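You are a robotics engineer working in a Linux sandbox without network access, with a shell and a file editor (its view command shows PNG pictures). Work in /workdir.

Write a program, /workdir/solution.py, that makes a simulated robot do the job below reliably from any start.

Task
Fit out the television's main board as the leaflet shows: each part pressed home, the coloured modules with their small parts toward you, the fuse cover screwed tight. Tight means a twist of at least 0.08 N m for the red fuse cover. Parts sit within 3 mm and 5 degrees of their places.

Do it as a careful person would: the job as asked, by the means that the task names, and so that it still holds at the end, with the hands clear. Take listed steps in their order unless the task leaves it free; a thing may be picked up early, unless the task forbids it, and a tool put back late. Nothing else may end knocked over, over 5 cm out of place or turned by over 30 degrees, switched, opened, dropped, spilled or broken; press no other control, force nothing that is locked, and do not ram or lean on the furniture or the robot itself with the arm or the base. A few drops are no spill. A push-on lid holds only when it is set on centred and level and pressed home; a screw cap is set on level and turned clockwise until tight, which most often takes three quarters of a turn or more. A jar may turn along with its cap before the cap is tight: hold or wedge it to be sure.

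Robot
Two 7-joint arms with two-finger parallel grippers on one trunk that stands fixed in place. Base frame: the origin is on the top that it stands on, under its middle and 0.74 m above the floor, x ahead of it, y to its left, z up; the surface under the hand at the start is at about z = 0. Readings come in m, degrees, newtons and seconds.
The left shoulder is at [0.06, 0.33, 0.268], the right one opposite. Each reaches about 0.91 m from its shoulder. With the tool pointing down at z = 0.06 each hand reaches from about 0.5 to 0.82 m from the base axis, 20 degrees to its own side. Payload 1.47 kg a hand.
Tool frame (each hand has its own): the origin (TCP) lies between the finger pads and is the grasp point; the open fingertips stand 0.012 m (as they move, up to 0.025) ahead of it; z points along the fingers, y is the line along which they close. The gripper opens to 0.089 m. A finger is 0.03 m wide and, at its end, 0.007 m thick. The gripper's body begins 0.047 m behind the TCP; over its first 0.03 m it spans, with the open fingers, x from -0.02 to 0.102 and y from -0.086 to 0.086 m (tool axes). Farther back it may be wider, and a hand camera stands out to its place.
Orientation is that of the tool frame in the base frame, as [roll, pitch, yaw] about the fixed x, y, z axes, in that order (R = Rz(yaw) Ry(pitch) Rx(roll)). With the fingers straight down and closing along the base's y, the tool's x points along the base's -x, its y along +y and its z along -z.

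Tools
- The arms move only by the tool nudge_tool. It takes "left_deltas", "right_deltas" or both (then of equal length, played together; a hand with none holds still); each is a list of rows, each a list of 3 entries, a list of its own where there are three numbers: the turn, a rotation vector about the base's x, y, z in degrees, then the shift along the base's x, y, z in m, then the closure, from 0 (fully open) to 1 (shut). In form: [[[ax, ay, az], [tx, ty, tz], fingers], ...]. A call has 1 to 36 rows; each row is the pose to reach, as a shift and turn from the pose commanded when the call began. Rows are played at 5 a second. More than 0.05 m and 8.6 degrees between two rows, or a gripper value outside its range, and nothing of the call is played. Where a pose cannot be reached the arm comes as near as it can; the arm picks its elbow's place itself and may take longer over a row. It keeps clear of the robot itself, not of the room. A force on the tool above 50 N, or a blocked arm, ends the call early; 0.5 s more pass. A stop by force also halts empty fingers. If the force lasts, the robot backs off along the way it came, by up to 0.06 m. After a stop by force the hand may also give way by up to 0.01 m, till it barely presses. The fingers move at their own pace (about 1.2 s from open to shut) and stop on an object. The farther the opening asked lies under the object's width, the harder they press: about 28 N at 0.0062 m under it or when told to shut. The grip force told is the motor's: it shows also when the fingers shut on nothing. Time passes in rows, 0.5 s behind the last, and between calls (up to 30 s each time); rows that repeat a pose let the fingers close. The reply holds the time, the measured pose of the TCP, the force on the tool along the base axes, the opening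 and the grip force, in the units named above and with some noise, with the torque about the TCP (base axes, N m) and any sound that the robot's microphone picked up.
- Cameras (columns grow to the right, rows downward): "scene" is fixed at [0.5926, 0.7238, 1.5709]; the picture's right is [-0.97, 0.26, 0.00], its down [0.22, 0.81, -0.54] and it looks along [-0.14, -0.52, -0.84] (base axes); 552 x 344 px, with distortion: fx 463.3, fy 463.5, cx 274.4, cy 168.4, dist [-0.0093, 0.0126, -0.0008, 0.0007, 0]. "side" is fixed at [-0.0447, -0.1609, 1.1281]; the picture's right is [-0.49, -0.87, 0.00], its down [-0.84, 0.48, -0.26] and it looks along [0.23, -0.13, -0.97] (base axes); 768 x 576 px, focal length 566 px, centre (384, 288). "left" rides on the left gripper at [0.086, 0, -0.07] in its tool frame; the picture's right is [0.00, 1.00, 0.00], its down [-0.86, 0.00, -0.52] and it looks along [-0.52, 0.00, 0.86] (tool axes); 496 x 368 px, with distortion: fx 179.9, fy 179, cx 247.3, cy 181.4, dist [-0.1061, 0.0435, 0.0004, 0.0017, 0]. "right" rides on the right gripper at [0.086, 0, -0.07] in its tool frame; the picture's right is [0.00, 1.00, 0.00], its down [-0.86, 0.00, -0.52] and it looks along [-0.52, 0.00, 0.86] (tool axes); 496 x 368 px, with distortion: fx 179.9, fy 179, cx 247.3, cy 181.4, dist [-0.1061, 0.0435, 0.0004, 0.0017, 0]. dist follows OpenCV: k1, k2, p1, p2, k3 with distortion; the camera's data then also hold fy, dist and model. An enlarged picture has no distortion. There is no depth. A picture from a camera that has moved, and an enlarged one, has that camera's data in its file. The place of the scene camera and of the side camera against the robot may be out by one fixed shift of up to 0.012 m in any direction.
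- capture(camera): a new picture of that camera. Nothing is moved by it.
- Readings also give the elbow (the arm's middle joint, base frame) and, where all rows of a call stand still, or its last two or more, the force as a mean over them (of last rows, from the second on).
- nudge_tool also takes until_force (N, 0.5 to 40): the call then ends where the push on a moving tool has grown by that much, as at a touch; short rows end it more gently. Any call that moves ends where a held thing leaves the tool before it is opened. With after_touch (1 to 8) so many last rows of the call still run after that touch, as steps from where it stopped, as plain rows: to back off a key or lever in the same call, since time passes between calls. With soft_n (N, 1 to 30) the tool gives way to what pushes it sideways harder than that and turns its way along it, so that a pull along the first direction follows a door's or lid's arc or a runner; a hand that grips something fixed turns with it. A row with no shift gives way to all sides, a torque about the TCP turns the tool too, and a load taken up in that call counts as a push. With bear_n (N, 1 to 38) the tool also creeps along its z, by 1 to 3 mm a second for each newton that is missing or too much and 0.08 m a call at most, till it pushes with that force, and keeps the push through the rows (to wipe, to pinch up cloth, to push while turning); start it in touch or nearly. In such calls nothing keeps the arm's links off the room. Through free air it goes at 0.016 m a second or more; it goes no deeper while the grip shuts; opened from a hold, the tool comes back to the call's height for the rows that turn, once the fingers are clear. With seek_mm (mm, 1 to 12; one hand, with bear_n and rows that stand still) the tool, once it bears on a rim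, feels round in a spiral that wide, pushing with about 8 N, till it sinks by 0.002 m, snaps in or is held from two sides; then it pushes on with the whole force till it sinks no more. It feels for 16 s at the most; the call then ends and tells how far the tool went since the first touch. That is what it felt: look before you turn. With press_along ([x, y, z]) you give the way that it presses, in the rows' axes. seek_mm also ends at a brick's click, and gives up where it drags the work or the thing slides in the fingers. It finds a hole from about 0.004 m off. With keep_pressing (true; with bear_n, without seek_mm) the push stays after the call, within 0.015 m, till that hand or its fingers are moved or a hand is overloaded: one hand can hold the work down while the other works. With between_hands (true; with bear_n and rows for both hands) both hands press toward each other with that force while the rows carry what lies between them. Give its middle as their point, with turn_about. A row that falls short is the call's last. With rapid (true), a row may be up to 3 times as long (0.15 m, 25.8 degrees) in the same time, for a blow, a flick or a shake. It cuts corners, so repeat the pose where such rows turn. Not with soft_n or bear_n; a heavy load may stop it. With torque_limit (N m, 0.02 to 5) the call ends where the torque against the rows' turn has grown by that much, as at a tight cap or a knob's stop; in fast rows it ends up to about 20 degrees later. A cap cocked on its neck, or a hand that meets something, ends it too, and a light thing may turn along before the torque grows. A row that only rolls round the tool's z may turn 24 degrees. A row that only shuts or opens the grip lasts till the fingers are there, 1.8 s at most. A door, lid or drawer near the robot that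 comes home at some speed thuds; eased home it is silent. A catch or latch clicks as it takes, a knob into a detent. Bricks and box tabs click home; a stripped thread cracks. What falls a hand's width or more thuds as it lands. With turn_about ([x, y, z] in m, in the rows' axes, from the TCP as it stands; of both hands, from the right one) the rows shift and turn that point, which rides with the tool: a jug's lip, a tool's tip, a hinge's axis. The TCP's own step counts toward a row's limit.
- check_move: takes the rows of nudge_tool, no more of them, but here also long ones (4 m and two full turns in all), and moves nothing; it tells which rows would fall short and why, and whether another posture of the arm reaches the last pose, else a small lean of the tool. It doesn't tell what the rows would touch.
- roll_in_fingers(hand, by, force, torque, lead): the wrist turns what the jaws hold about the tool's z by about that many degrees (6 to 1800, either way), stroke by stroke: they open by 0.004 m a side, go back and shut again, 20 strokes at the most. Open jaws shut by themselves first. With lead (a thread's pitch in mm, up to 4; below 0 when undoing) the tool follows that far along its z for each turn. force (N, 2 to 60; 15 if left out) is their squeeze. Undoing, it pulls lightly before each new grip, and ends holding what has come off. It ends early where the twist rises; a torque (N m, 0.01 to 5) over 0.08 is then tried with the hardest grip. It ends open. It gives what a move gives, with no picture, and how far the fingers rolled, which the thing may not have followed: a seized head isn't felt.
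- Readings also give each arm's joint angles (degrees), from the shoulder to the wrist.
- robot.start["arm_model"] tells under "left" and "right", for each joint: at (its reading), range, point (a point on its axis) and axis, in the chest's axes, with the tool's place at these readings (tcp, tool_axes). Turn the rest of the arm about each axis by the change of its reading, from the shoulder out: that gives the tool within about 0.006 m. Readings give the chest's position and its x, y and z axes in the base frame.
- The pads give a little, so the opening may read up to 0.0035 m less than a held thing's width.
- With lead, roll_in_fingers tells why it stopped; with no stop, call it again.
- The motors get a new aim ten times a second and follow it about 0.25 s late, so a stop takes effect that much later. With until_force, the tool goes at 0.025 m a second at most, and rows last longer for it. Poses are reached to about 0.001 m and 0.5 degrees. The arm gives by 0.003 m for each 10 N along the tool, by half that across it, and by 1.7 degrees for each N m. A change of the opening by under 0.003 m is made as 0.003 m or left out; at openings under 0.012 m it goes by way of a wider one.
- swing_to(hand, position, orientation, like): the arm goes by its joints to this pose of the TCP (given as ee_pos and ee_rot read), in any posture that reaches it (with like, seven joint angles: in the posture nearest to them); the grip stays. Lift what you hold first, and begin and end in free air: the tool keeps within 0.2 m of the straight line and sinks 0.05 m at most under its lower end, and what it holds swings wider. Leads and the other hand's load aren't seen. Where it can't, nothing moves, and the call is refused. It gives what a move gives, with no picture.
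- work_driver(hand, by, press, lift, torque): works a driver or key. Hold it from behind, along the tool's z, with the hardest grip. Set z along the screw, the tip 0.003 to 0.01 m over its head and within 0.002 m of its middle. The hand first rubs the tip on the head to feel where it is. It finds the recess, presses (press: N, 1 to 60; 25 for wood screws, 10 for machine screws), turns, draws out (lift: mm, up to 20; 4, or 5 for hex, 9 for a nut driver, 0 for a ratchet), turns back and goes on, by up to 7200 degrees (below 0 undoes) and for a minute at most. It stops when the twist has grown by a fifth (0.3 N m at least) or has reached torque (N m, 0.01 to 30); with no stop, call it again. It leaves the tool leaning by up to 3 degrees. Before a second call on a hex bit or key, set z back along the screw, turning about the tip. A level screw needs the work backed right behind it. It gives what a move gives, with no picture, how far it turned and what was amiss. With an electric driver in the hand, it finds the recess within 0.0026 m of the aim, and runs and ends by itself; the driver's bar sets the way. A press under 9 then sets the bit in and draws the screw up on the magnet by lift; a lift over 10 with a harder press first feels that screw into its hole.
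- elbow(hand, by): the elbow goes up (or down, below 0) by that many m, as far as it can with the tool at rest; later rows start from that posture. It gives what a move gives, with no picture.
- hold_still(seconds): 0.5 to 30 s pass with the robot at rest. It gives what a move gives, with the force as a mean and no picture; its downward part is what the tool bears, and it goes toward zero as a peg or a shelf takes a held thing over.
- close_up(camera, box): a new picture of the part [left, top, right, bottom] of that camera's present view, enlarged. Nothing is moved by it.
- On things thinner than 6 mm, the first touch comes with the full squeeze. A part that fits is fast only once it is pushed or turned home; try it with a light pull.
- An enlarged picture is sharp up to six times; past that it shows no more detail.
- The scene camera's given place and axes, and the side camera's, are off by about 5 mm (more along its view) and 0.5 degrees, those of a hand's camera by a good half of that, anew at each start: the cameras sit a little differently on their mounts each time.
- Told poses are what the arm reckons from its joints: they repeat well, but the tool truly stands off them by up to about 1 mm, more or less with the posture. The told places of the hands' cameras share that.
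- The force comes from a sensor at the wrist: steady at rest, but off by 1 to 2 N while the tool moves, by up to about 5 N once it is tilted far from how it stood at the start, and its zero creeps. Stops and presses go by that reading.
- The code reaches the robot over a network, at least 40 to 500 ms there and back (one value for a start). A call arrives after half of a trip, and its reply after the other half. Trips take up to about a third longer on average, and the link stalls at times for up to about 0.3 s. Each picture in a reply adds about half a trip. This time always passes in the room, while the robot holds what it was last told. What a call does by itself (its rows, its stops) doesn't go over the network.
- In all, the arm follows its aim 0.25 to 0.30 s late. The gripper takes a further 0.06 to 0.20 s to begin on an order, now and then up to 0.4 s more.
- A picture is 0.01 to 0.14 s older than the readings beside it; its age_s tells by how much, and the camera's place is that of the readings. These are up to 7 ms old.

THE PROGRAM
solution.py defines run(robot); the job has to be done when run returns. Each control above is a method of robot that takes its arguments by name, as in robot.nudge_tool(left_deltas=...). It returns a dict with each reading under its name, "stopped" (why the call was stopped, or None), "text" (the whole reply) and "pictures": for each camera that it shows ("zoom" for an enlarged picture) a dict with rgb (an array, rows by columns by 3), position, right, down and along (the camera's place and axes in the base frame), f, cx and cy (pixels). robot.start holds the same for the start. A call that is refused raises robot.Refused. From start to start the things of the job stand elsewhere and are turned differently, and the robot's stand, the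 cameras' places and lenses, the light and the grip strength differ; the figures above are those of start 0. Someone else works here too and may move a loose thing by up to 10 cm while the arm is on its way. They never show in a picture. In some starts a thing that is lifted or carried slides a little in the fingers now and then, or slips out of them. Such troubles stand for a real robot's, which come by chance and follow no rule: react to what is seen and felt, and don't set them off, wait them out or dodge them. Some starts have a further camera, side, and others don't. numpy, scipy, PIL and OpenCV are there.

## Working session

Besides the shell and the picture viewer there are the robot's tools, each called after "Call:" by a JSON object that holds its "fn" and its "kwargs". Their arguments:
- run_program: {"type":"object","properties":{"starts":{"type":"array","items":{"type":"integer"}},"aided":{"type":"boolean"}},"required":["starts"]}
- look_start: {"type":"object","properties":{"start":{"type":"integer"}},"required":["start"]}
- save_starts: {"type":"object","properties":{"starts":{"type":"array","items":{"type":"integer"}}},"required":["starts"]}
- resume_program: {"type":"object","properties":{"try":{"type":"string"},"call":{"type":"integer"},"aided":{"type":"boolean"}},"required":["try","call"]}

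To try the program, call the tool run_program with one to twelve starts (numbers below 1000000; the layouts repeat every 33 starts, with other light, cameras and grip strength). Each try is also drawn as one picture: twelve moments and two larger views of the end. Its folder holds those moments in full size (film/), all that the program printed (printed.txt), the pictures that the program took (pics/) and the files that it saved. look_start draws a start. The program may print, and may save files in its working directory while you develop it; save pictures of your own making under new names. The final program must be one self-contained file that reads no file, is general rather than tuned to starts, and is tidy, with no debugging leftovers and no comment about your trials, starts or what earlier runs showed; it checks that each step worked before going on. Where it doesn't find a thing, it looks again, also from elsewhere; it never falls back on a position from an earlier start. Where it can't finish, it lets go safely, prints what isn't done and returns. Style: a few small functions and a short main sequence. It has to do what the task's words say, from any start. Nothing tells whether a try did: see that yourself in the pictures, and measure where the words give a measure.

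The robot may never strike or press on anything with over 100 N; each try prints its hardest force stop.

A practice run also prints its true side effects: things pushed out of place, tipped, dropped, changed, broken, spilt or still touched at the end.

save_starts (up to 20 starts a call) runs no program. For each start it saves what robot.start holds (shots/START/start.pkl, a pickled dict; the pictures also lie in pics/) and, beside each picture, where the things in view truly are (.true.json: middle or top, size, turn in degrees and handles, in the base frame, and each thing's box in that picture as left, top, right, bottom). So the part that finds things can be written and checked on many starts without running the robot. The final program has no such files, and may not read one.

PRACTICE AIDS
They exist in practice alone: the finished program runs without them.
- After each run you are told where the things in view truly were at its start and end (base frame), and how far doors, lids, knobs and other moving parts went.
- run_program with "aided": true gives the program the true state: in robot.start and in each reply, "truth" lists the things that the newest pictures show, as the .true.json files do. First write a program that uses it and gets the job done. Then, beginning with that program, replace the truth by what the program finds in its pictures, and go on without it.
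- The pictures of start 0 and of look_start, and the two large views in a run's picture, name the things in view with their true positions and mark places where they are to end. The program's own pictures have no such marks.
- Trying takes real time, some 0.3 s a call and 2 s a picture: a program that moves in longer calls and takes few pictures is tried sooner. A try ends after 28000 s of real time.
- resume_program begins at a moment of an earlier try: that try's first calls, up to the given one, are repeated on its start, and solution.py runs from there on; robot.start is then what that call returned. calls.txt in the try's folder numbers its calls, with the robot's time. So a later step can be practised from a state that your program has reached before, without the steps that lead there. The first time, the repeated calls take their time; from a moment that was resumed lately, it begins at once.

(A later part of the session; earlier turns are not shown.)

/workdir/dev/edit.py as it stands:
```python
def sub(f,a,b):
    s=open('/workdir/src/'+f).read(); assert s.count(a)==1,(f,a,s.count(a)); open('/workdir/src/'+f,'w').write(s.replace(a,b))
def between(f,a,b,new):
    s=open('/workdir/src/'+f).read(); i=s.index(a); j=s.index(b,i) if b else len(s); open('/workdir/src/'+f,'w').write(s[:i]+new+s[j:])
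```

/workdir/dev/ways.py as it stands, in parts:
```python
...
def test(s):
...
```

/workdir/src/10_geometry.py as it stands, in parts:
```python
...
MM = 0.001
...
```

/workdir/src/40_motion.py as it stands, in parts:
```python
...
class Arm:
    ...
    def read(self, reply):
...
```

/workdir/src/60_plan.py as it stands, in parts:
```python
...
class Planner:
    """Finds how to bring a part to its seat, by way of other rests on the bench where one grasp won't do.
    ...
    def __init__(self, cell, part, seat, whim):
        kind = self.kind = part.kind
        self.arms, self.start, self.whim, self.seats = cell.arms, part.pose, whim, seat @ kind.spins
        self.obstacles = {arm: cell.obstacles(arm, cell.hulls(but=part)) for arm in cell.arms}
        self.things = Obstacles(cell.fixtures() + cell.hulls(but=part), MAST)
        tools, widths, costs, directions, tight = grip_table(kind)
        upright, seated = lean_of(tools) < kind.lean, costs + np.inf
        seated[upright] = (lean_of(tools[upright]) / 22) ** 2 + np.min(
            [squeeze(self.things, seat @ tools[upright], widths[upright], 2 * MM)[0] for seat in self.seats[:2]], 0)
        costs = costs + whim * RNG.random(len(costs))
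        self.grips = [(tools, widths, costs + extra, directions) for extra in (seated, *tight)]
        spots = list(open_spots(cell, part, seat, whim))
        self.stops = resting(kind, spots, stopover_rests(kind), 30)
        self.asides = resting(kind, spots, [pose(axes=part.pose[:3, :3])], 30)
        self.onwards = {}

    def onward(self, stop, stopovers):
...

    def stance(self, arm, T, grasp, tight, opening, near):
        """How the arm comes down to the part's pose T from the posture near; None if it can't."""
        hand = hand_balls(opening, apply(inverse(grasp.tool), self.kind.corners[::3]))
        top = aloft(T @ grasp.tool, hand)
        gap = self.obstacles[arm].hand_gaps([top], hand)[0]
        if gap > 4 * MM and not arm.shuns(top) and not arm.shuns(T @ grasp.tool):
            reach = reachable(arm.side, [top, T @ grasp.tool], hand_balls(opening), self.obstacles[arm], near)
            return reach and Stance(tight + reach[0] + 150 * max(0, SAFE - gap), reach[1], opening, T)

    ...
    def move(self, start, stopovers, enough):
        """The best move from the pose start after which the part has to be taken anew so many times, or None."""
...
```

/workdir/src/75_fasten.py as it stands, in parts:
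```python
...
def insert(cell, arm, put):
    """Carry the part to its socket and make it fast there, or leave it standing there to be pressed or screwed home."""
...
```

```bash
cd /workdir; cat src/30_vision.py src/35_search.py; cat src/16_palette.py
```

```text
# ---------------------------------------------------------------- pictures

def sample(image, pixels):
    return cv2.remap(image, pixels.astype(np.float32), None, cv2.INTER_LINEAR, borderMode=cv2.BORDER_REPLICATE)


class View:
    """An enlarged (so undistorted) picture, the pose of its camera and the robot's limbs that may be in it."""

    def __init__(self, picture, arm, limbs):
        axes = Rotation.from_matrix(np.column_stack([picture[k] for k in ("right", "down", "along")]))
        self.told = pose(picture["position"] + arm.offset, axes.as_matrix())
        self.pose, self.wood, self.limbs = self.told @ arm.mount, arm.wood, limbs
        self.f, self.centre = picture["f"], np.array([picture["cx"], picture["cy"]])
        self.rgb = picture["rgb"].astype(np.float32)
        self.size = np.array(self.rgb.shape[1::-1])
        self.columns, self.rows = self.size // 2        # of the grid on which colours are judged
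        self.grid = np.stack(np.meshgrid(np.arange(self.columns), np.arange(self.rows)), -1) * 2 + 0.5

    @property
    def eye(self):
        return self.pose[:3, 3]

    @cached_property
    def slopes(self):
        level = cv2.GaussianBlur(np.log(self.rgb + 25), (0, 0), 0.8)
        return [cv2.Scharr(level, -1, *order, scale=1 / 32) for order in ((1, 0), (0, 1))]

    @cached_property
    def tones(self):
        """Brightness, red against green and green against blue on the grid, as logarithms."""
        return np.log(sample(self.rgb, self.grid).reshape(-1, 3) + 10) @ [[1 / 3, 1, 0], [1 / 3, -1, 1], [1 / 3, 0, -1]]

    @cached_property
    def likeness(self):
        """How well each colour suits each point of the grid: 0 for the best one, down to -4."""
        tones = (self.tones - self.wood).T.astype(np.float32, order="C")

        def chance(shade):
            off = sum(((tone - mean) / width) ** 2 for tone, mean, width in zip(tones, shade, shade[3:]))
            return (1 + off / 7) ** -5 / math.prod(shade[3:])

        chances = np.array([sum(map(chance, shades)) / len(shades) for shades in PALETTE.values()])
        return np.vstack([np.log(chances / chances.max(0) + 0.02), np.full_like(tones[0], -0.7)])

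    def project(self, points):
        local = apply(inverse(self.pose), points)
        return local[..., :2] / np.maximum(local[..., 2:], 1e-6) * self.f + self.centre

    def rays(self):
        flat = (self.grid.reshape(-1, 2) - self.centre) / self.f
        return np.c_[flat, np.ones(len(flat))] @ self.pose[:3, :3].T

    def shows(self, points, border):
        pixels = self.project(points)
        return ((pixels > border) & (pixels < self.size - 1 - border)).all(-1)


class Sight:
    """A view, the depth that the known bodies have in it and how well they explain its colours."""

    def __init__(self, view, bodies):
        self.view, self.rays = view, view.rays()
        self.depth, self.colour = np.full(len(self.rays), 10.0), np.full(len(self.rays), UNKNOWN)
        self.add(view.limbs + bodies)

    def add(self, bodies):
        depth, colour = cast(bodies, self.view.eye, self.rays)
        self.colour, self.depth = np.where(depth < self.depth, colour, self.colour), np.minimum(depth, self.depth)
        self.__dict__.pop("explained", None)

    @cached_property
    def explained(self):
        colours = self.colour.astype(np.uint8).reshape(self.view.rows, -1)
        borders = cv2.morphologyEx(colours, cv2.MORPH_GRADIENT, np.ones((3, 3), np.uint8)).ravel() > 0
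        like = np.take_along_axis(self.view.likeness, self.colour[None], 0)[0]
        return np.where(borders | (self.colour == PAPER), np.maximum(like, -0.7), like)

    def spots(self, points):
        """The grid's index for points in the camera's axes (x, y, z first), and whether they are in plain view."""
        view, depth = self.view, np.maximum(points[2], 1e-3)
        column, row = (((points[k] / depth * view.f + view.centre[k] + 0.5) / 2).astype(np.int32) for k in (0, 1))
        inside = (column > 1) & (column < view.columns - 2) & (row > 1) & (row < view.rows - 2)
        index = (row * view.columns + column) * inside
        return index, inside & (depth < self.depth[index] + 3 * MM)

    def sees(self, points):
        return self.spots(apply(inverse(self.view.pose), points).T)[1]

    def judge(self, skin, poses):
        """For each pose: how much better than the known bodies the skin explains the view, and its area in view."""
        local = (inverse(self.view.pose) @ poses)[:, :3].astype(np.float32)
        points = np.c_[skin.points, np.ones(len(skin.points))].T.astype(np.float32)
        index, seen = self.spots(local.transpose(1, 0, 2) @ points)
        to_eye = -unit(np.einsum("nij,ni->nj", local[:, :, :3], local[:, :, 3]))
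        mirrors = (skin.colours == METAL) & (poses[:, 2, :3] @ skin.normals.T < 0.5)
        area = np.maximum(to_eye @ skin.normals.T, 0) * (seen & ~mirrors) * skin.area / MM ** 2
        return np.array([(area * (self.view.likeness[skin.colours, index] - self.explained[index])).sum(1), area.sum(1)])


class Edges:
    """A model's edge points that a sight shows, and the steps in the picture within so many mm across them."""

    def __init__(self, sight, solids, T, reach, body=()):
        view = self.view = sight.view
        eye = apply(inverse(T), view.eye)
        point, inset, along, contour = (np.concatenate(a) for a in zip(*(solid.outline(eye) for solid in solids)))
        keep = np.flatnonzero(sight.sees(apply(T, point)))
        depth, _ = cast([([*solids, *body], np.eye(4))], eye, point[keep] - eye)
        keep = keep[(1 - depth) * np.linalg.norm(point[keep] - eye, axis=1) < 0.3 * MM]
        self.points, self.weight = (point + inset)[keep], np.where(contour[keep], 1.0, 0.5)
        if len(keep):
            self.width = max(2, round(reach * MM * view.f / np.linalg.norm(self.points - eye, axis=1).mean()))
            self.search(apply(T, self.points), along[keep] @ T[:3, :3].T)

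    def search(self, points, along):
        self.pixels = self.view.project(points)
        tangent = unit(self.view.project(points + along * 0.1 * MM) - self.pixels)
        self.normal = tangent[:, ::-1] * [1, -1]
        offsets = np.arange(-self.width - 1, self.width + 2)
        lines = self.pixels[:, None] + offsets[:, None] * self.normal[:, None]
        du, dv = (sum(sample(image, lines + k * tangent[:, None]) for k in (-2, 0, 2)) / 3 for image in self.view.slopes)
        across, lengthwise = (((du * way[:, :1, None] + dv * way[:, 1:, None]) ** 2).sum(2)
                              for way in (self.normal, tangent))
        step = np.sqrt(np.maximum(across - 3 * lengthwise, 0))
        before, here, after = step[:, :-2], step[:, 1:-1], step[:, 2:]
        peak = (here > before) & (here >= after)
        self.where = offsets[1:-1] + peak * 0.5 * (before - after) / np.minimum(before - 2 * here + after, -1e-9)
        self.strength = peak * here ** 2 / (here ** 2 + 0.03 ** 2)

    def pull(self, T, narrow):
        """The normal equations that draw the pose to the nearest steps, and how much of the edges has one."""
        view, world, sigma = self.view, apply(T, self.points), max(0.7, narrow * self.width)
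        now = view.project(world)
        miss = self.where - ((now - self.pixels) * self.normal).sum(1, keepdims=True)
        share = self.strength * np.exp(-0.5 * (miss / sigma) ** 2)
        support = share.sum(1)
        miss = (share * miss).sum(1) / (support + 1e-9)
        trust = self.weight * support / (support + 0.15) / (2 * sigma) ** 2
        gradient = np.c_[self.normal * view.f, -(self.normal * (now - view.centre)).sum(1)] @ view.pose[:3, :3].T
        gradient /= (world - view.eye) @ view.pose[:3, 2:3]
        jacobian = np.c_[gradient, np.cross(world - T[:3, 3], gradient)]
        return jacobian.T @ (jacobian * trust[:, None]), jacobian.T @ (miss * trust), self.weight @ share.max(1)


def edges_in(sights, *model):
    return [edges for sight in sights if len((edges := Edges(sight, *model)).points)]


def align(solids, T, sights, leeway, reaches=(3, 1.5, 0.8)):
    """Move a model onto the edges in the sights; returns its pose and the share of its edges that was found."""
    prior, stiffness = T, np.linalg.inv(leeway @ leeway.T)
    for reach in reaches:
        groups = edges_in(sights, solids, T, reach)
        if not groups:
            return T, 0.0
        for narrow in (0.6, 0.45, 0.35, 0.3, 0.3):
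            matrix, pull, found = map(sum, zip(*(edges.pull(T, narrow) for edges in groups)))
            T = displaced(T, np.linalg.solve(matrix + stiffness, pull + stiffness @ step_between(T, prior)))
    return T, found / (sum(edges.weight.sum() for edges in groups) + 3)


def solve_mount(views, seen, board):
    """The camera's mount and the board's pose that best explain where each view has seen the board."""
    marks = lattice((-0.09, 0, 0.09), (-0.16, -0.05, 0.05, 0.16), (0.034,))
    leeway = np.r_[spread(3, 0.3).diagonal(), spread([50, 50, 0.5], [0.05, 0.05, 5]).diagonal()]

    def bearings(camera, T):
        return unit(apply(inverse(camera) @ T, marks))

    def misses(x):
        mount, T = displaced(np.eye(4), x[:6]), displaced(board, x[6:])
        errors = [bearings(view.told @ mount, T) - bearings(view.pose, where) for view, where in zip(views, seen)]
        return np.r_[np.ravel(errors) / 0.003, x / leeway]

    x = least_squares(misses, np.zeros(12), x_scale=leeway).x
    return displaced(np.eye(4), x[:6]), displaced(board, x[6:])
# ---------------------------------------------------------------- finding things

RNG = np.random.default_rng(0)
WELL_SEEN, BARELY_SEEN = 0.52, 0.28       # shares of a model's edges that are found in pictures
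DAPPLED = 0.115                           # more contrast than a module's bare side has
UPRIGHT, LYING, UPSIDE_DOWN = [np.eye(4)], [turn(Y, 90), turn(Y, -90), turn(X, 90)], [turn(X, 180)]
ANY_REST = UPRIGHT + LYING + UPSIDE_DOWN
QUARTER_TURNS = [pose(axes=axes) for axes in Rotation.create_group("O").as_matrix().round()]
CARD = lattice([0], np.linspace(-19, 19, 57), np.linspace(14, 37, 35)).reshape(57, 35, 3) * MM
BENCH_SKIN, BOARD_SKIN, LEAFLET_SKIN = Skin(FRAME + TRAYS, 1500), Skin(BOARD, 9000), Skin(LEAFLET, 600)


def judge(skin, poses, sights):
    return sum(sight.judge(skin, poses) for sight in sights)


def climb(skin, poses, sights, leeway, keeps=(32, 20, 14, 10, 8, 8, 6, 6)):
    """Shake the best of the poses, ever more gently, toward the colours in the sights; the best come first."""
    gains = np.concatenate([judge(skin, poses[k:k + 400], sights)[0] for k in range(0, len(poses), 400)])
    for stage, keep in enumerate(keeps):
        trials = np.repeat(poses[np.argsort(-gains)[:keep]], 14, axis=0)
        steps = RNG.normal(size=(len(trials), 6)) @ leeway.T * 0.78 ** stage
        steps[::14] = 0
        turns = Rotation.from_rotvec(steps[:, 3:]).as_matrix()
        arms = trials[:, :3, :3] @ skin.points.mean(0)
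        trials[:, :3, 3] += steps[:, :3] + arms - np.einsum("nij,nj->ni", turns, arms)
        trials[:, :3, :3] = turns @ trials[:, :3, :3]
        gains = judge(skin, trials, sights)[0].reshape(-1, 14)
        poses, gains = trials[gains.argmax(1) + np.arange(0, len(trials), 14)], gains.max(1)
    return poses[np.argsort(-gains)]


def resting(kind, feet, rests, step=15):
    """The poses in which a part rests over points of the floor, at every so many degrees of heading."""
    ways = [pose(((kind.middle - kind.corners) @ rest[2, :3]).max() * Z) @ turn(Z, yaw) @ rest @ pose(-kind.middle)
            for rest in rests for yaw in range(0, 360, step)]
    return np.concatenate([pose(foot) @ np.array(ways) for foot in feet])


def floor_under(bodies, points):
    """The points dropped onto the bodies, and the colour that each lands on."""
    eye = np.array([0.3, -0.1, 100.0])
    rays = points * [1, 1, 0] - eye
    depth, colour = cast(bodies, eye, rays)
    return eye + rays * np.minimum(depth, 2)[:, None], colour


def hot_spots(kind, floor, sight, count):
    """The points of the floor over which the sight shows most of the part's colours."""
    size, heights = np.sqrt(kind.bulk) * MM, np.array([kind.half[0], *kind.half[2] * np.array([1, 1.8])])
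    view, probes = sight.view, (floor + heights[:, None, None] * Z).reshape(-1, 3)
    colours = [colour for colour in PALETTE if np.mean(kind.skin.colours == colour) > 0.2]
    width = max(2, round(0.35 * size * view.f / np.median(sight.depth)))
    gain = cv2.blur((view.likeness[colours].max(0) - sight.explained).reshape(view.rows, -1), (width, width))
    index, seen = sight.spots(apply(inverse(view.pose), probes).T)
    found, heat = [], (seen * gain.ravel()[index]).reshape(3, -1).max(0)
    while len(found) < count and heat.max(initial=0) > 0.5:
        found.append(floor[heat.argmax()])
        heat[np.linalg.norm(floor - found[-1], axis=1) < 30 * MM] = 0
    return found


def pick_out(kinds, floor, sight, rests, visited):
    """The plainest sign of a part of these kinds over the floor's points, away from the visited places; or None."""
    best, found = 40, None
    for place in visited:
        floor = floor[np.linalg.norm(floor[:, :2] - place[:2], axis=1) > 15 * MM]
    for kind in kinds:
        for foot in hot_spots(kind, floor, sight, 2):
            T = climb(kind.skin, resting(kind, [foot], rests), [sight], spread([6, 6, 1], [0, 0, 12]))[0]
            gain, area = sight.judge(kind.skin, T[None])[:, 0]
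            if gain - 0.8 * area > best and all(np.linalg.norm(apply(T, kind.middle) - place) > 15 * MM for place in visited):
                best, found = gain - 0.8 * area, Part(kind, T)
    return found


@cache
def twins(kind):
    """The distinct turns after which a part, or its main solid, fills about the same space."""
    found = [np.eye(4)]
    for box, twist in itertools.product((kind, kind.solids[0]), QUARTER_TURNS):
        twin = pose(box.middle) @ twist @ pose(-box.middle)
        apart = np.abs(np.array(found)[:, None] @ kind.spins - twin)[..., 2 * kind.round:].max((2, 3))
        if apart.min() > 3 * MM and np.abs(np.abs(twist[:3, :3]) @ box.half - box.half).max() < 3.1 * MM:
            found.append(twin)
    return np.array(found)


def sunk(kind, T):
    """How many mm of a part would be under the bench's top."""
    return max(0, -apply(T, kind.corners)[:, 2].min() / MM)


def merit(kind, T, support, sights):
    """How likely a pose is: by the share of its edges that was found, its colours, its marks and how it rests."""
    gain, area = judge(kind.skin, T[None], sights)[:, 0]
    marks = edges_in(sights, kind.marks, T, 1.0, kind.solids) if kind.marks else []
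    shown = sum(edges.pull(T, 0.6)[2] - 0.3 * edges.weight.sum() for edges in marks)
    return (4 * support + gain / (0.5 * area + 0.5 * len(sights) * kind.bulk)
            + 2 * shown / (sum(edges.weight.sum() for edges in marks) + 8)
            + 0.6 * (np.abs(T[2, :3]).max() > 0.9995) - 0.3 * max(0, sunk(kind, T) - 2))


def colours_agree(kind, T, sights):
    gain, area = judge(kind.skin, T[None], sights)[:, 0]
    return gain >= 0.3 * area - 100


def unspun(kind, T, like):
    """The pose, with a round part turned about its axis so that its y lies as in the other pose."""
    x = unit(np.cross(like[:3, 1], T[:3, 2]))
    return pose(T[:3, 3], np.column_stack([x, np.cross(T[:3, 2], x), T[:3, 2]])) if kind.round else T


def plumb(kind, T):
    """The pose turned about the part's middle so that its steepest axis is vertical."""
    axis = T[:3, np.abs(T[2, :3]).argmax()]
    return displaced(T @ pose(kind.middle), np.r_[0, 0, 0, np.cross(axis, Z) / axis[2]]) @ pose(-kind.middle)


def pinpoint(kind, guesses, sights, tumbled=False):
    """The pose of a part in close sights, from guesses at it, and the share of its edges that was found."""
    if tumbled:
        middle = apply(guesses[0], kind.middle)
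        guesses = np.array([pose(middle, axes) @ pose(-kind.middle) for axes in Rotation.random(600, RNG).as_matrix()])
    leeway = spread(6, 15) if tumbled else spread([6, 6, 3], [4, 4, 12])
    poses = climb(kind.skin, guesses, sights, leeway, keeps=(60, 40, 24, 16, 12, 10, 8, 8, 6))

    def best_of(starts):
        fits = [align(kind.solids, T, sights, spread(4, 8)) for T in starts]
        fits += [align(kind.solids, plumb(kind, T), sights, spread(4, [0.1, 0.1, 8])) for T, _ in fits]
        return max(fits, key=lambda fit: merit(kind, *fit, sights))

    T, support = best_of(best_of([*poses[:4], guesses[0]])[0] @ twins(kind))
    if kind is FUSE and T[2, 2] < 0:
        T = T @ pose(2 * kind.middle) @ turn(X, 180)
    level = np.cross(T[:3, 2], Z if abs(T[2, 2]) < 0.95 else X)
    return unspun(kind, T, pose(axes=np.column_stack([X, level, Z]))), support


def grounded(kind, T, support, floor, sights):
    """The pose, slid along the line of sight till the part rests at the floor's height, if it fits as well there."""
    ray = apply(T, kind.middle) - sights[0].view.eye
    slid = pose(ray * (floor - apply(T, kind.corners)[:, 2].min()) / ray[2]) @ T
    fit = align(kind.solids, slid, sights, spread([3, 3, 0.4], [0.5, 0.5, 3]))
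    return fit if fit[1] > support - 0.03 else (T, support)


def facing(kind, T, sight):
    """How plainly a sight shows a module's small parts on the side where the pose has them; below 0 if on the other."""
    eye, spots = apply(inverse(T), sight.view.eye), CARD.reshape(-1, 3)
    depth, _ = cast([(kind.solids, np.eye(4))], eye, spots - eye)
    shown = ((1 - depth) * abs(eye[0]) < 1.2 * MM) & sight.sees(apply(T, spots))
    shown = cv2.erode(shown.reshape(CARD.shape[:2]).astype(np.float32), np.ones((5, 5)))
    level = np.dstack([np.log(sample(sight.view.rgb, sight.view.project(apply(T, CARD))) + 20), np.ones_like(shown)])
    fine, coarse = (cv2.GaussianBlur(level * shown[..., None], (0, 0), width) + 1e-9 for width in (1.2, 4))
    contrast = np.linalg.norm(fine / fine[..., 3:] - coarse / coarse[..., 3:], axis=2)
    return -np.sign(eye[0]) * ((contrast - DAPPLED) * shown).mean()


def recognise(kinds, guess, feet, sights):
    """The part, of one of the kinds, that close sights show where the guess is or over the feet; or None."""
    starts = {kind: np.concatenate([guess.pose[None], resting(kind, feet, ANY_REST)]) for kind in kinds}
    gains = {kind: judge(kind.skin, climb(kind.skin, poses, sights, spread([6, 6, 3], [4, 4, 12])), sights)[0].max()
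             for kind, poses in starts.items()}
    most, fits = max(*gains.values(), 1), []

    def score(fit):
        return merit(*fit, sights) + 3 * judge(fit[0].skin, fit[1][None], sights)[0, 0] / most

    for tumbled in (False, True):
        fits += [(kind, *pinpoint(kind, starts[kind], sights, tumbled))
                 for kind in sorted(kinds, key=gains.get)[-3:] if gains[kind] > 0.5 * most]
        if not fits:
            return None
        kind, T, support = max(fits, key=score)
        if support > WELL_SEEN:
            break
    T, support = grounded(kind, T, support, feet[0][2], sights)
    gain, area = judge(kind.skin, T[None], sights)[:, 0]
    plain = gain > max(0.8 * area, 0.7 * len(sights) * kind.bulk) and support + 0.1 * min(3, gain / area) > WELL_SEEN
    if kind in MODULES.values() and sum(facing(kind, T, sight) for sight in sights) < 0:
        T = T @ turn(Z, 180)
    return Part(kind, T) if plain and sunk(kind, T) < 4 else None


def find_board(sights):
    """The board with its trays, anywhere before the robot."""
    headings = np.array([turn(Z, yaw) for yaw in range(-24, 25, 8)])
    poses = np.concatenate([pose(at) @ headings for at in lattice(np.arange(0.15, 0.6, 0.025), np.arange(-0.6, 0.5, 0.025))])
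    T = climb(BENCH_SKIN, poses, sights, spread([10, 10, 0], [0, 0, 3]), keeps=(8, 6, 4, 3, 2, 2, 2, 2, 1))[0]
    return align(BOARD + TRAYS, T, sights, spread([8, 8, 0], [0, 0, 2]), (8, 4))


def find_leaflet(board, sights):
    """The leaflet behind the board, in its own leaning frame."""
    places = lattice(np.arange(0.1, 0.35, 0.03), np.arange(-0.3, 0.31, 0.03))
    T = climb(LEAFLET_SKIN, np.array([board @ pose(at) @ LEAFLET_LEAN for at in places]), sights,
              spread([10, 10, 0], [0, 0, 3]), keeps=(8, 6, 4, 3, 2, 2))[0]
    return max((align(LEAFLET, pose(back * board[:3, 0]) @ T, sights, spread([20, 20, 0], [0, 0, 5]), (20, 10, 5, 3))
                for back in np.arange(-0.12, 0.121, 0.02)), key=lambda fit: fit[1])
# How each colour looks beside the bench's wood: shades of a mean tone (see View.tones) and its three spreads.
PALETTE = {
    WOOD: [(-0.18, 0.02, 0.02, 0.21, 0.03, 0.03), (0.07, 0.00, 0.01, 0.18, 0.03, 0.03)],
    SLATE: [(-0.44, -0.15, -0.27, 0.23, 0.03, 0.03)],
    CIRCUIT: [(-0.18, 0.14, 0.23, 0.20, 0.03, 0.05), (-0.11, 0.09, 0.11, 0.22, 0.03, 0.05),
              (0.14, 0.02, -0.04, 0.19, 0.03, 0.05), (0.48, -0.08, -0.18, 0.20, 0.04, 0.04)],
    PAPER: [(-0.46, 0.10, 0.05, 0.21, 0.04, 0.06), (-0.03, -0.02, -0.06, 0.22, 0.03, 0.05),
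            (0.33, -0.12, -0.20, 0.29, 0.03, 0.03)],
    BLACK: [(-1.17, 0.00, -0.08, 0.31, 0.06, 0.09), (-0.70, -0.12, -0.24, 0.34, 0.03, 0.04)],
    METAL: [(0.09, -0.12, -0.18, 0.23, 0.03, 0.04), (0.49, -0.15, -0.23, 0.24, 0.03, 0.04)],
    WHITE: [(-0.34, -0.11, -0.17, 0.31, 0.03, 0.04), (-0.15, -0.05, -0.09, 0.20, 0.03, 0.04),
            (0.20, -0.11, -0.17, 0.22, 0.03, 0.04), (0.64, -0.14, -0.22, 0.17, 0.03, 0.03)],
    RED: [(-0.86, 0.78, -0.04, 0.25, 0.15, 0.08), (-0.20, 0.72, -0.19, 0.24, 0.15, 0.04)],
    ORANGE: [(-0.33, 0.42, 0.48, 0.29, 0.03, 0.08), (-0.11, 0.33, 0.24, 0.27, 0.04, 0.08),
             (0.30, 0.08, -0.06, 0.20, 0.08, 0.10)],
    COPPER: [(-0.62, 0.27, 0.47, 0.16, 0.03, 0.08), (-0.04, 0.13, 0.24, 0.25, 0.04, 0.04),
             (0.56, -0.04, 0.09, 0.16, 0.07, 0.06)],
    YELLOW: [(-0.52, 0.10, 0.70, 0.25, 0.05, 0.27), (0.18, 0.02, 0.52, 0.20, 0.03, 0.12)],
    GREEN: [(-0.10, -0.64, 0.14, 0.34, 0.14, 0.09)],
    BLUE: [(-0.33, -0.36, -0.66, 0.23, 0.03, 0.03), (-0.14, -0.29, -0.58, 0.28, 0.03, 0.04)],
}
```

```bash
cd /workdir; cat src/55_survey.py; cat dev/hooks.py dev/s15.py dev/core.py dev/build.py
```

```text
# ---------------------------------------------------------------- looking round

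def locate_bench(cell):
    """Find the board and the leaflet from high above; while the board doesn't show, look from other sides too."""
    sights = []
    for swivel in (0, 25, -25):
        for arm in cell.arms:
            cell.travel(arm, PARKED + swivel * np.eye(7)[0])
            view = cell.view(arm)
            rays = view.rays()
            x, y, _ = (view.eye - rays * view.eye[2] / np.minimum(rays[:, 2:], -1e-6)).T
            view.wood = arm.wood = np.median(view.tones[(x > 0.1) & (x < 0.55) & (np.abs(y) < 0.55)], axis=0)
            sights.append(Sight(view, cell.fixtures()))
        board, support = find_board(sights)
        if support > 0.25:
            break
    else:
        raise Setback("the board isn't to be seen")
    for sight in sights:
        sight.add([(SURROUNDS + TRAYS + BOARD, board)])
    cell.board, cell.leaflet = board, find_leaflet(board, sights)[0]


def calibrate(cell, arm):
    """Look at the board from four sides to learn how the arm's camera sits; returns the board's pose for this arm."""
    corners = apply(cell.board, lattice((-0.115, 0, 0.115), (-0.185, 0, 0.185), (0.03,)))
    views = [cell.view(arm, corners) for heading in range(0, 360, 90) if cell.face(corners[4], heading, 18, 0.25, [arm])]
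    if len(views) < 3:
        raise Setback(f"the {arm.side} camera can't get round the board")
    for shift, reaches in ((4, (3, 1.5, 0.8)), (1.5, (1.5, 0.8)), (1, (1, 0.8))):
        seen = []
        for view in views:
            view.pose = view.told @ arm.mount
            sights, T = [Sight(view, [(TABLE, cell.board)])], cell.board
            if shift > 2:
                T = climb(BOARD_SKIN, T[None], sights, spread([3, 3, 2], 0.3), keeps=(1, 2, 2, 2, 2, 1))[0]
            seen.append(align(BOARD, T, sights, spread(shift, 0.5), reaches)[0])
        arm.mount, cell.board = solve_mount(views, seen, cell.board)
    return cell.board


def floor_points(cell):
    """Points on all that a part could lie on within the arms' reach; on the board too once one has been lost."""
    bodies = [(STAND, np.eye(4)), (TABLE + SURROUNDS + TRAYS + FRAME, cell.board), (LEAFLET, cell.leaflet),
              *((part.kind.solids, part.pose) for part in cell.parts if part.home)]
    points, colour = floor_under(bodies, lattice(np.arange(-30, 850, 6), np.arange(-1100, 1100, 6)) * MM)
    reach = np.hypot(points[:, 0] - 0.06, np.abs(points[:, 1]) - 0.33)
    return points[~np.isin(colour, (-1, UNKNOWN, PAPER)) & (reach < 0.8) & ((colour != CIRCUIT) | bool(cell.hints))]


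def missing(cell, kinds=KINDS):
    """Those of the kinds of which a part's place isn't known."""
    known = [part.kind for part in cell.parts]
    return [kind for kind in kinds if known.count(kind) < KINDS[kind]]


def telling_headings(part):
    """The two sides from which a part shows which way round it is."""
    across, _, along = part.pose[:3, :3].T
    axis = along if abs(along[2]) < 0.7 else Y if part.kind.round else across
    if part.kind in MODULES.values() and abs(across[2]) < 0.7:
        axis = across
    heading = np.degrees(np.arctan2(axis[1], axis[0]))
    return heading + 12, heading + 168


def inspect(cell, guess, kinds):
    """Look closely, from two sides, at a guess; the part of those kinds that is there takes its place and is returned."""
    cell.forget(guess)
    part, sights, headings = guess, [], []
    while part and (fresh := [heading for heading in telling_headings(part)
                              if all(abs((heading - used + 180) % 360 - 180) > 50 for used in headings)]):
        headings += fresh
        for heading in fresh:
            if arm := cell.face(part.middle, heading, 34, 0.21, unlike=[sight.view.eye for sight in sights[-1:]]):
                sights.append(Sight(cell.view(arm, around(part.middle, part.kind.radius + 22 * MM)), cell.bodies()))
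        feet = floor_under([(TABLE + TRAYS + FRAME, cell.board)], part.middle[None])[0]
        part = recognise(missing(cell, kinds), part, feet, sights) if sights else None
    if part:
        cell.parts = [other for other in cell.parts if other.home or not other.overlaps(part)] + [part]
    return part


def take_stock(cell, view, floor, kinds, rests, visited):
    """Note the parts of those kinds that a view shows over the floor's points; returns which points it shows."""
    sight = Sight(view, cell.bodies(*cell.loose()))
    for part in cell.loose():
        gain, area = sight.judge(part.kind.skin, part.pose[None])[:, 0]
        if gain < -0.5 * area - 100:
            inspect(cell, part, KINDS)
    sight.add([(part.kind.solids, part.pose) for part in cell.loose()])
    shown = view.shows(floor, 30) & sight.sees(floor + 12 * MM * Z)
    while guess := pick_out(missing(cell, kinds), floor[shown], sight, rests, visited):
        visited.append(guess.middle)
        if part := inspect(cell, guess, kinds):
            sight.add([(part.kind.solids, part.pose)])
    return shown


def look_closer(cell, target, heading, radius):
    arm = cell.face(target + 25 * MM * Z, heading, 23, 0.27)
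    return arm and cell.view(arm, around(target, radius))


def search_racks(cell):
    for kinds, nests in RACKS:
        feet = apply(cell.board, np.array(nests) * MM)
        if missing(cell, kinds):
            if view := look_closer(cell, feet.mean(0), 160, np.ptp(feet, axis=0).max() / 2 + 50 * MM):
                take_stock(cell, view, feet, kinds, UPRIGHT, [])


def survey(cell, needed, seat):
    """Look for the parts whose places aren't known: in the racks, where one was lost, in its socket and all round."""
    search_racks(cell)
    floor, visited = floor_points(cell), []
    spots = floor[::17]
    apart = cdist(spots[:, :2], spots[:, :2])
    doubt = sum(weight * np.exp(-(np.linalg.norm((spots - centre)[:, :2], axis=1) / width) ** 2)
                for weight, centre, width in [(1, cell.board[:3, 3], 0.6), *((20, hint, 0.15) for hint in cell.hints)])
    for looks in range(45):
        if looks and not missing(cell) or looks >= 20 and cell.loose(needed):
            break
        if looks % 20 == 3 and cell.hints and missing(cell, [needed]):
            inspect(cell, Part(needed, seat), [needed])
        if looks % 15 == 14:
            visited.clear()
        best = ((apart < 0.13) @ doubt).argmax()
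        doubt[apart[best] < 0.1] *= 0.4
        if view := look_closer(cell, spots[best], RNG.uniform(0, 360), 0.15):
            doubt[take_stock(cell, view, floor, KINDS, ANY_REST, visited)[::17]] *= 0.05
    if not cell.loose(needed):
        cell.parts = [part for part in cell.parts if part.home]
        raise Setback(f"no {needed.name} is to be found")


def confirm(cell, part):
    """The part as a fresh look shows it."""
    found = inspect(cell, part, KINDS)
    if not found or found.kind is not part.kind:
        raise Setback(f"the {part.kind.name} isn't where it was")
    return found
# dev only: logging and recording
import sys,time,os,pickle,traceback,functools,re
np.set_printoptions(precision=1,suppress=True,linewidth=220)
REPLAY=globals().get('REPLAY')
LOG=open('log.txt' if not REPLAY else '/tmp/replay.log','w'); NOW=[0,0]; TRUTH={}; TRACE=[]
START=int(os.getcwd().split('start')[-1]) if not REPLAY else REPLAY-132000
def P(*a): print('%4d %5.0f'%tuple(NOW),*a,file=LOG,flush=True)
def S6(A,B,axes=np.eye(3)): s=step_between(A,B); return np.r_[s[:3]@axes*1e3,np.degrees(s[3:]@axes)]
def PS(T,k): return '%s z%s y%s'%(apply(T,k.middle)*1e3,(T[:3,2]*100).round().astype(int),(T[:3,1]*100).round().astype(int))
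class Recorder:
    def __init__(s,robot):
        s.r=robot; s.Refused=robot.Refused; s.start=robot.start; s.f=open('rec.pkl','wb') if not REPLAY else None; s.dump(('start',{},s.slim(robot.start,True)))
    def slim(s,r,all=False):
        r=dict(r); r['pictures']={k:{**p,'rgb':cv2.imencode('.png',p['rgb'])[1]} for k,p in r.get('pictures',{}).items() if all or k=='zoom'} if s.f else {}
        return r
    def dump(s,x):
        if s.f: pickle.dump(x,s.f); s.f.flush()
    def __getattr__(s,name):
        def f(**kw):
            try: r=getattr(s.r,name)(**kw)
            except s.Refused as e:
                NOW[0]+=1; s.dump((name,kw,str(e))); P('   REFUSED',name,str(e)[:150]); raise
            NOW[0]+=1; NOW[1]=r.get('t',NOW[1]); s.dump((name,kw,s.slim(r)))
            TRUTH['last']=r.get('truth',[])
            h=[l for l in r.get('text','').split('\n') if l.startswith('heard') and l!='heard: snap']
            if h or (r.get('stopped') and 'as much as was asked' not in r['stopped']): P('   .',name,str(r.get('stopped'))[:75],h)
            if name=='roll_in_fingers' or 'seek_mm' in kw: P('   text',re.sub(r'\n(left|right|chest|t:)[^\n]*','','\n'+r['text']).replace('\n',' | ')[:300])
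            return r
        return f
def near_truth(part):
    ts=[t for t in TRUTH.get('last',[]) if np.linalg.norm(np.array(t['centre'])-part.middle)<.02]
    return ' '.join('T[%s %s %s %s %s]'%(t['name'][:6],(part.middle-t['centre'])*1e3,t['yaw'],t['tilt'],t['foot_top_z']) for t in ts)
def wrap(name,after=None,before=None,owner=None):
    f=getattr(owner,name) if owner else globals()[name]
    def g(*a,**k):
        pre=before(*a,**k) if before else None; t=time.process_time()
        r=f(*a,**k)
        if after:
            m=after(r,pre,*a,**k)
            if m is not None: P(name+('(%.0fs)'%(time.process_time()-t))*(time.process_time()-t>1.5),m)
        return r
    setattr(owner,name,g) if owner else globals().__setitem__(name,g)
ALIGNS=[]
wrap('align',lambda r,p,*a,**k:ALIGNS.append(r))
wrap('locate_bench',lambda r,p,c:'%s leaflet %s'%(c.board[:3,3]*1e3,(inverse(c.board)@c.leaflet)[:3,3]*1e3))
wrap('calibrate',lambda r,p,c,a:'%s mount %s board %s'%(a.side,S6(np.eye(4),a.mount),S6(np.eye(4),c.board)))
wrap('survey',lambda r,p,c,*a:'missing %s '%[k.name for k in missing(c)]+'; '.join('%s %s'%(q.kind.name[:6],(q.middle*1e3).round().astype(int)) for q in c.parts if not q.home))
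PINS=[]
wrap('pinpoint',lambda r,p,k,g,s,tumbled=False:PINS.append('%s%s:%.2f'%(k.name[:3],'*'*tumbled,r[1])))
wrap('inspect',lambda r,p,c,q,ks:'%s %s -> %s (%s)'%(q.kind.name[:9],(q.middle*1e3).round().astype(int),'NOTHING '+near_truth(q) if not r else '%s %s %s'%('' if r.kind is q.kind else 'IS '+r.kind.name,PS(r.pose,r.kind),near_truth(r)),' '.join(PINS)),lambda *a:PINS.clear())
wrap('forget',None,lambda c,q:q in c.parts and sys._getframe(2).f_code.co_name!='inspect' and P('FORGET',q.kind.name,(q.middle*1e3).round(),sys._getframe(2).f_code.co_name),owner=Cell)
def _mv(m,p,s,*a,**k): return 'NONE' if not m else '%s stopovers %d cost %.1f lean %.0f/%.0f w %.1f open %.0f/%.0f tool %s to %s'%(m.arm.side,m.stopovers,m.put.cost+(m.take.cost if m.take else 0),lean_of(s.start@m.grasp.tool),lean_of(m.put.pose@m.grasp.tool),m.grasp.width*1e3,m.take.opening*1e3 if m.take else 0,m.put.opening*1e3,m.grasp.tool[:3,3]*1e3,m.put.pose[:3,3]*1e3)
wrap('first_move',_mv,owner=Planner); wrap('move_on',_mv,owner=Planner)
wrap('take',lambda r,p,c,q,m:'  sup %.2f refined %s opening %.1f'%(ALIGNS[-1][1],S6(p,q.pose),m.arm.opening*1e3),lambda c,q,m:q.pose)
wrap('check_hold',lambda r,p,c,a:'  sup %s change %s z%s %s'%(' '.join('%.2f'%f[1] for f in ALIGNS[-4:]),S6(inverse(p),inverse(a.grasp.tool)),(a.part.pose[:3,2]*100).round().astype(int),near_truth(a.part)),lambda c,a:a.grasp.tool)
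wrap('line_up',lambda r,p,c,a,seat,s:(TRACE.__setitem__(slice(None),[r]),'  sup %.2f socket %s'%(ALIGNS[-1][1],(apply(ALIGNS[-1][0]@inverse(c.board),seat[:3,3])-seat[:3,3])*1e3))[1])
wrap('touch_down',lambda r,p,a,fl,*x:'  by %s force %s over floor %.1f'%(S6(p,a.tcp)[:3],a.force-r,(a.tcp[2,3]-fl)*1e3),lambda a,*x:a.tcp)
STEPLOG=[]
wrap('shift',lambda r,p,a,by:STEPLOG.append((a.tcp[:3,3],a.force)),owner=Arm)
wrap('press',lambda r,p,a,rest,fl,*x:'  %s %s xy %s left %s'%('SNAP' if a.snapped else 'nosnap',' '.join('%.1f:%.0f'%((x[2]-fl)*1e3-3,F[2]-rest[2]) for x,F in STEPLOG),(a.tcp[:2,3]-p[:2,3])*1e3,a.force-rest),lambda a,*x:(STEPLOG.clear(),a.tcp)[1])
wrap('tighten',lambda r,p,*a:'RESULT fuse cover %s'%r)
wrap('looks_seated',lambda r,p,c,a,q:'  %s sup %.2f misfit %s %s'%(r,ALIGNS[-1][1],misfit(q.kind,ALIGNS[-1][0],q.pose)*[1e3,1e3,1],near_truth(q)))
wrap('press_with_fingertips',lambda r,p,*a:str(r))
wrap('insert',lambda r,p,c,a,put:(p.kind.snaps and looks_seated(c,a,p),'RESULT %s %s'%(p.kind.name,p.home))[1],lambda c,a,put:a.part)
wrap('fit',None,lambda c,k,s:P('==== STEP',sum(q.home for q in c.parts),k.name))
_init=Setback.__init__
def _sb(s,m): _init(s,m); P('SETBACK',m)
Setback.__init__=_sb
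_run=run
def run(robot):
    t0=time.time()
    try: _run(Recorder(robot))
    except Exception: P(traceback.format_exc())
    finally: P('END wall %.0f cpu %.0f'%(time.time()-t0,time.process_time()))
# drop practice: each listed part is dropped once on its way
DROPPED=set(); DR=np.random.default_rng(START)
ONLY=globals().get('ONLY',[0,1,2,6,7,15])
_lift=lift
def lift(cell,arm):
    _lift(cell,arm)
    if STEP[0] in DROPPED: return
    DROPPED.add(STEP[0]); mode=DR.choice(4); seat=STEP[1]
    if mode:
        goal=MOVE[0].put.joints
        if mode<3:
            way=find_way(arm.side,arm.joints,goal,arm.hand(),cell.airspace(arm,cell.other(arm).joints),RNG)
            if way:
                for hop in arm.hops(arm.joints+(way[0]-arm.joints)*DR.uniform(.3,.8),1): arm.swing(hop)
        else: cell.travel(arm,goal)
    P('DROP mode',mode,arm.part.kind.name,'at',apply(inverse(cell.board),arm.tcp[:3,3])*1e3)
    arm.set_opening(arm.opening+8*MM); arm.set_opening(0)
STEP=[0,None]; MOVE=[None]
_deliver=deliver
def deliver(cell,part,move,*a):
    MOVE[0]=move; return _deliver(cell,part,move,*a)
class Enough(Exception): pass
LIMIT=[1e9]
_face=Cell.face
def _f(s,*a,**k):
    if NOW[1]>LIMIT[0]: raise Enough()
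    return _face(s,*a,**k)
Cell.face=_f
def _run(robot):
    cell=Cell(robot); get_bearings(cell); survey(cell,STEPS[0][0],cell.board)
    for i in ONLY:
        kind,at=STEPS[i]; STEP[:]=i,cell.board @ pose(np.r_[at, kind.seat] * MM); t=NOW[1]; LIMIT[0]=t+700
        try: fit(cell,kind,STEP[1]); P('OUTCOME',kind.name,'ok %.0f'%(NOW[1]-t))
        except (Setback,Enough) as e:
            P('OUTCOME',kind.name,'FAILED %.0f'%(NOW[1]-t),e); cell.parts.append(Part(kind,pose((3,3,0)),True))
    for arm in cell.arms: cell.park(arm)
import glob,json,pickle,sys,time
sys.path.insert(0,'/workdir/dev')
for _f in sorted(glob.glob('/workdir/src/[0-8]*.py')): exec(compile(open(_f).read(),_f,'exec'))
from mont import mont
np.set_printoptions(precision=2,suppress=True,linewidth=200)
def pic(f):
    d=json.load(open(f[:-4]+'.json')); d['rgb']=cv2.imread(f)[...,::-1].copy(); return d
def draw(view,bodies,K=2,others=(),crop=None):
    sight=Sight(view,list(others))
    im=cv2.resize(view.rgb[...,::-1].astype(np.uint8),None,fx=K,fy=K,interpolation=cv2.INTER_CUBIC); allp=[]
    for solids,T in bodies:
        e=Edges(sight,solids,T,1); p,w=e.points,e.weight
        uv=(view.project(apply(T,p))+0.5)*K-0.5; allp+=list(uv)
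        for q,ww in zip(uv,w): cv2.circle(im,tuple(int(round(c*16)) for c in q),14,(0,255,0) if ww>.7 else (255,0,255),-1,cv2.LINE_AA,4)
    if crop and allp:
        lo=np.maximum(np.min(allp,0)-crop,0).astype(int); hi=(np.max(allp,0)+crop).astype(int); im=im[lo[1]:hi[1],lo[0]:hi[0]]
    return im
def fit_dims(make,dims,items,sig=3.0,reaches=(2,1,1,0.6),fixed=(),leeway=None,verbose=True):
    """items: list of [T,views]; make(dims)->solids. Joint fit of dims and each item's pose."""
    keys=[k for k in dims if k not in fixed]; dims=dict(dims); d0=dict(dims); n=len(keys)
    leeway=spread([5,5,0.3],[.1,.1,5]) if leeway is None else leeway; leeway=leeway.diagonal(); T0=[it[0] for it in items]
    for reach in reaches:
        base=make(dims); pert=[make({**dims,k:dims[k]+1e-3}) for k in keys]; rows=[]
        for ii,(T,views) in enumerate(items):
            for v in views:
                eye=apply(inverse(T),v.eye)
                def pts(solids):
                    out=[]
                    for s,b in zip(solids,base):
                        if s.edges.shape!=b.edges.shape: s=b
                        o=s.outline(eye); ob=b.outline(eye)
                        if len(o[0])!=len(ob[0]): o=ob
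                        out.append(o[0]+o[1])
                    return np.concatenate(out)
                allp=pts(base); v.sight=getattr(v,'sight',None) or Sight(v,list(getattr(v,'others',()))); e=Edges(v.sight,base,T,reach); p,w=e.points,e.weight
                if len(p)<5: continue
                from scipy.spatial import cKDTree
                idx=cKDTree(allp).query(p)[1]
                width,pix,nor,where,st=e.width,e.pixels,e.normal,e.where,e.strength
                J=np.zeros((len(p),n+6*len(items)))
                for j in range(n):
                    ch=[i for i,(s,b) in enumerate(zip(pert[j],base)) if s.edges.shape!=b.edges.shape or s.bevel!=b.bevel or not np.array_equal(s.edges,b.edges)]
                    if ch: J[:,j]=((v.project(apply(T,pts([pert[j][i] if i in ch else base[i] for i in range(len(base))])[idx]))-pix)*nor).sum(1)/1e-3
                for j in range(6): J[:,n+6*ii+j]=((v.project(apply(displaced(T,np.eye(6)[j]*1e-6),p))-pix)*nor).sum(1)/1e-6
                rows.append((J,where,st,w,width))
        x=np.zeros(n+6*len(items)); pw=np.r_[np.full(n,sig),np.tile(leeway,len(items))]**-2.
        xp=np.r_[[d0[k]-dims[k] for k in keys],np.concatenate([step_between(it[0],t0) for it,t0 in zip(items,T0)])]
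        for narrow in (.6,.5,.4,.35,.3,.3,.3,.3):
            A=np.diag(pw); b=pw*(xp-x); fs=0;tt=0
            for J,where,st,w,width in rows:
                sg=max(.7,narrow*width); miss=where-(J@x)[:,None]; sh=st*np.exp(-.5*(miss/sg)**2); su=sh.sum(1); m=(sh*miss).sum(1)/(su+1e-9); tr=w*su/(su+.15)/(2*sg)**2
                A+=J.T@(J*tr[:,None]); b+=J.T@(m*tr); fs+=w@sh.max(1); tt+=w.sum()
            x+=np.linalg.solve(A,b)
        for j,k in enumerate(keys): dims[k]+=x[j]
        for ii,it in enumerate(items): it[0]=displaced(it[0],x[n+6*ii:n+6*ii+6])
    sd=np.sqrt(np.diag(np.linalg.inv(A)))
    if verbose: print('support %.2f'%(fs/tt),' '.join('%s=%.2f%s'%(k,dims[k],'?' if sd[j]>0.3 else '') for j,k in enumerate(keys)))
    return dims
def dataset(run):
    d=pickle.load(open(run+'/data.pkl','rb'))
    for v in d['views']: v['pic']['rgb']=cv2.imdecode(v['pic']['rgb'],1)
    return d
class Cam:
    def __init__(s,wood,mount=np.eye(4)): s.wood,s.mount,s.offset=wood,mount,np.zeros(3)
import sys,glob
files=sorted(glob.glob('/workdir/src/[0-9]*.py'))+sys.argv[1:]
open('/workdir/solution.py','w').write('\n\n'.join(open(f).read().rstrip()+'\n' for f in files))
```

```bash
cd /workdir; export OMP_NUM_THREADS=1 OPENBLAS_NUM_THREADS=1; cat > /tmp/p1.py <<'E'
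import sys,faulthandler,time
sys.argv=['x','d','t','v']
sys.path.insert(0,'/workdir/dev')
from ways import *
import ways,core
faulthandler.dump_traceback_later(50,exit=True)
om=Planner.move
def mv(s,start,st,enough):
    t=time.time(); r=om(s,start,st,enough)
    if start is s.start: print(s.kind.name,'opt',st,bool(r),'%.1fs'%(time.time()-t),len(s.onwards),flush=True)
    return r
Planner.move=mv
test(0)
E
timeout 100 python3 /tmp/p1.py 2>&1 | tail -40
```

```text
blue module opt 0 False 0.0s 0
blue module opt 1 True 0.6s 8
blue module opt 0 True 0.1s 0
yellow module opt 0 False 0.0s 0
yellow module opt 1 False 0.0s 0
yellow module opt 2 False 0.0s 0
yellow module opt 3 False 1.1s 0
red module opt 0 True 0.1s 0
white module opt 0 True 0.1s 0
green module opt 0 False 0.0s 0
green module opt 1 False 0.0s 0
green module opt 2 False 0.0s 0
green module opt 3 True 1.4s 0
green module opt 0 False 0.0s 0
green module opt 1 True 0.4s 2
green module opt 0 True 0.0s 0
fuse opt 0 False 0.0s 0
fuse opt 1 False 1.2s 15
Timeout (0:00:50)!
Thread 0x00007fa03d710780 (most recent call first):
  File "/workdir/src/20_arm.py", line 57 in spin
  File "/workdir/src/20_arm.py", line 64 in links
  File "/workdir/src/20_arm.py", line 77 in arm_balls
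  File "/workdir/src/25_clearance.py", line 49 in link_gaps
  File "/workdir/src/25_clearance.py", line 123 in reachable
  File "/workdir/src/60_plan.py", line 170 in stance
  File "/workdir/src/60_plan.py", line 183 in delivery
  File "/workdir/src/60_plan.py", line 206 in <genexpr>
  File "/workdir/src/60_plan.py", line 207 in move
  File "/tmp/p1.py", line 9 in mv
  File "/workdir/src/60_plan.py", line 161 in onward
  File "/workdir/src/60_plan.py", line 184 in delivery
  File "/workdir/src/60_plan.py", line 206 in <genexpr>
  File "/workdir/src/60_plan.py", line 207 in move
  File "/tmp/p1.py", line 9 in mv
  File "/workdir/src/60_plan.py", line 210 in <genexpr>
  File "/workdir/src/60_plan.py", line 210 in first_move
  File "/workdir/dev/ways.py", line 25 in test
  File "/tmp/p1.py", line 13 in <module>
```

```bash
cd /workdir/dev; cat > /tmp/e.py <<'E'
from edit import *
f='60_plan.py'
import os
f='../src/60_plan.py' if not os.path.exists(f) and 'src' not in open('edit.py').read() else f
sub(f,"2 * MM)[0] for seat in self.seats[:2]], 0)","2 * MM)[0] for seat in self.seats], 0)")
between(f,"        self.onwards = {}\n","    def stance(",'''        self.onwards, self.effort = {}, 0

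    def onward(self, stop, stopovers):
        """The next move from a stop, or None."""
        if (stop, stopovers) not in self.onwards:
            self.onwards[stop, stopovers] = self.move(self.stops[stop], stopovers, enough=1)
        return self.onwards[stop, stopovers]

''')
E
cat edit.py
```

```text
def sub(f,a,b):
    s=open('/workdir/src/'+f).read(); assert s.count(a)==1,(f,a,s.count(a)); open('/workdir/src/'+f,'w').write(s.replace(a,b))
def between(f,a,b,new):
    s=open('/workdir/src/'+f).read(); i=s.index(a); j=s.index(b,i) if b else len(s); open('/workdir/src/'+f,'w').write(s[:i]+new+s[j:])
```

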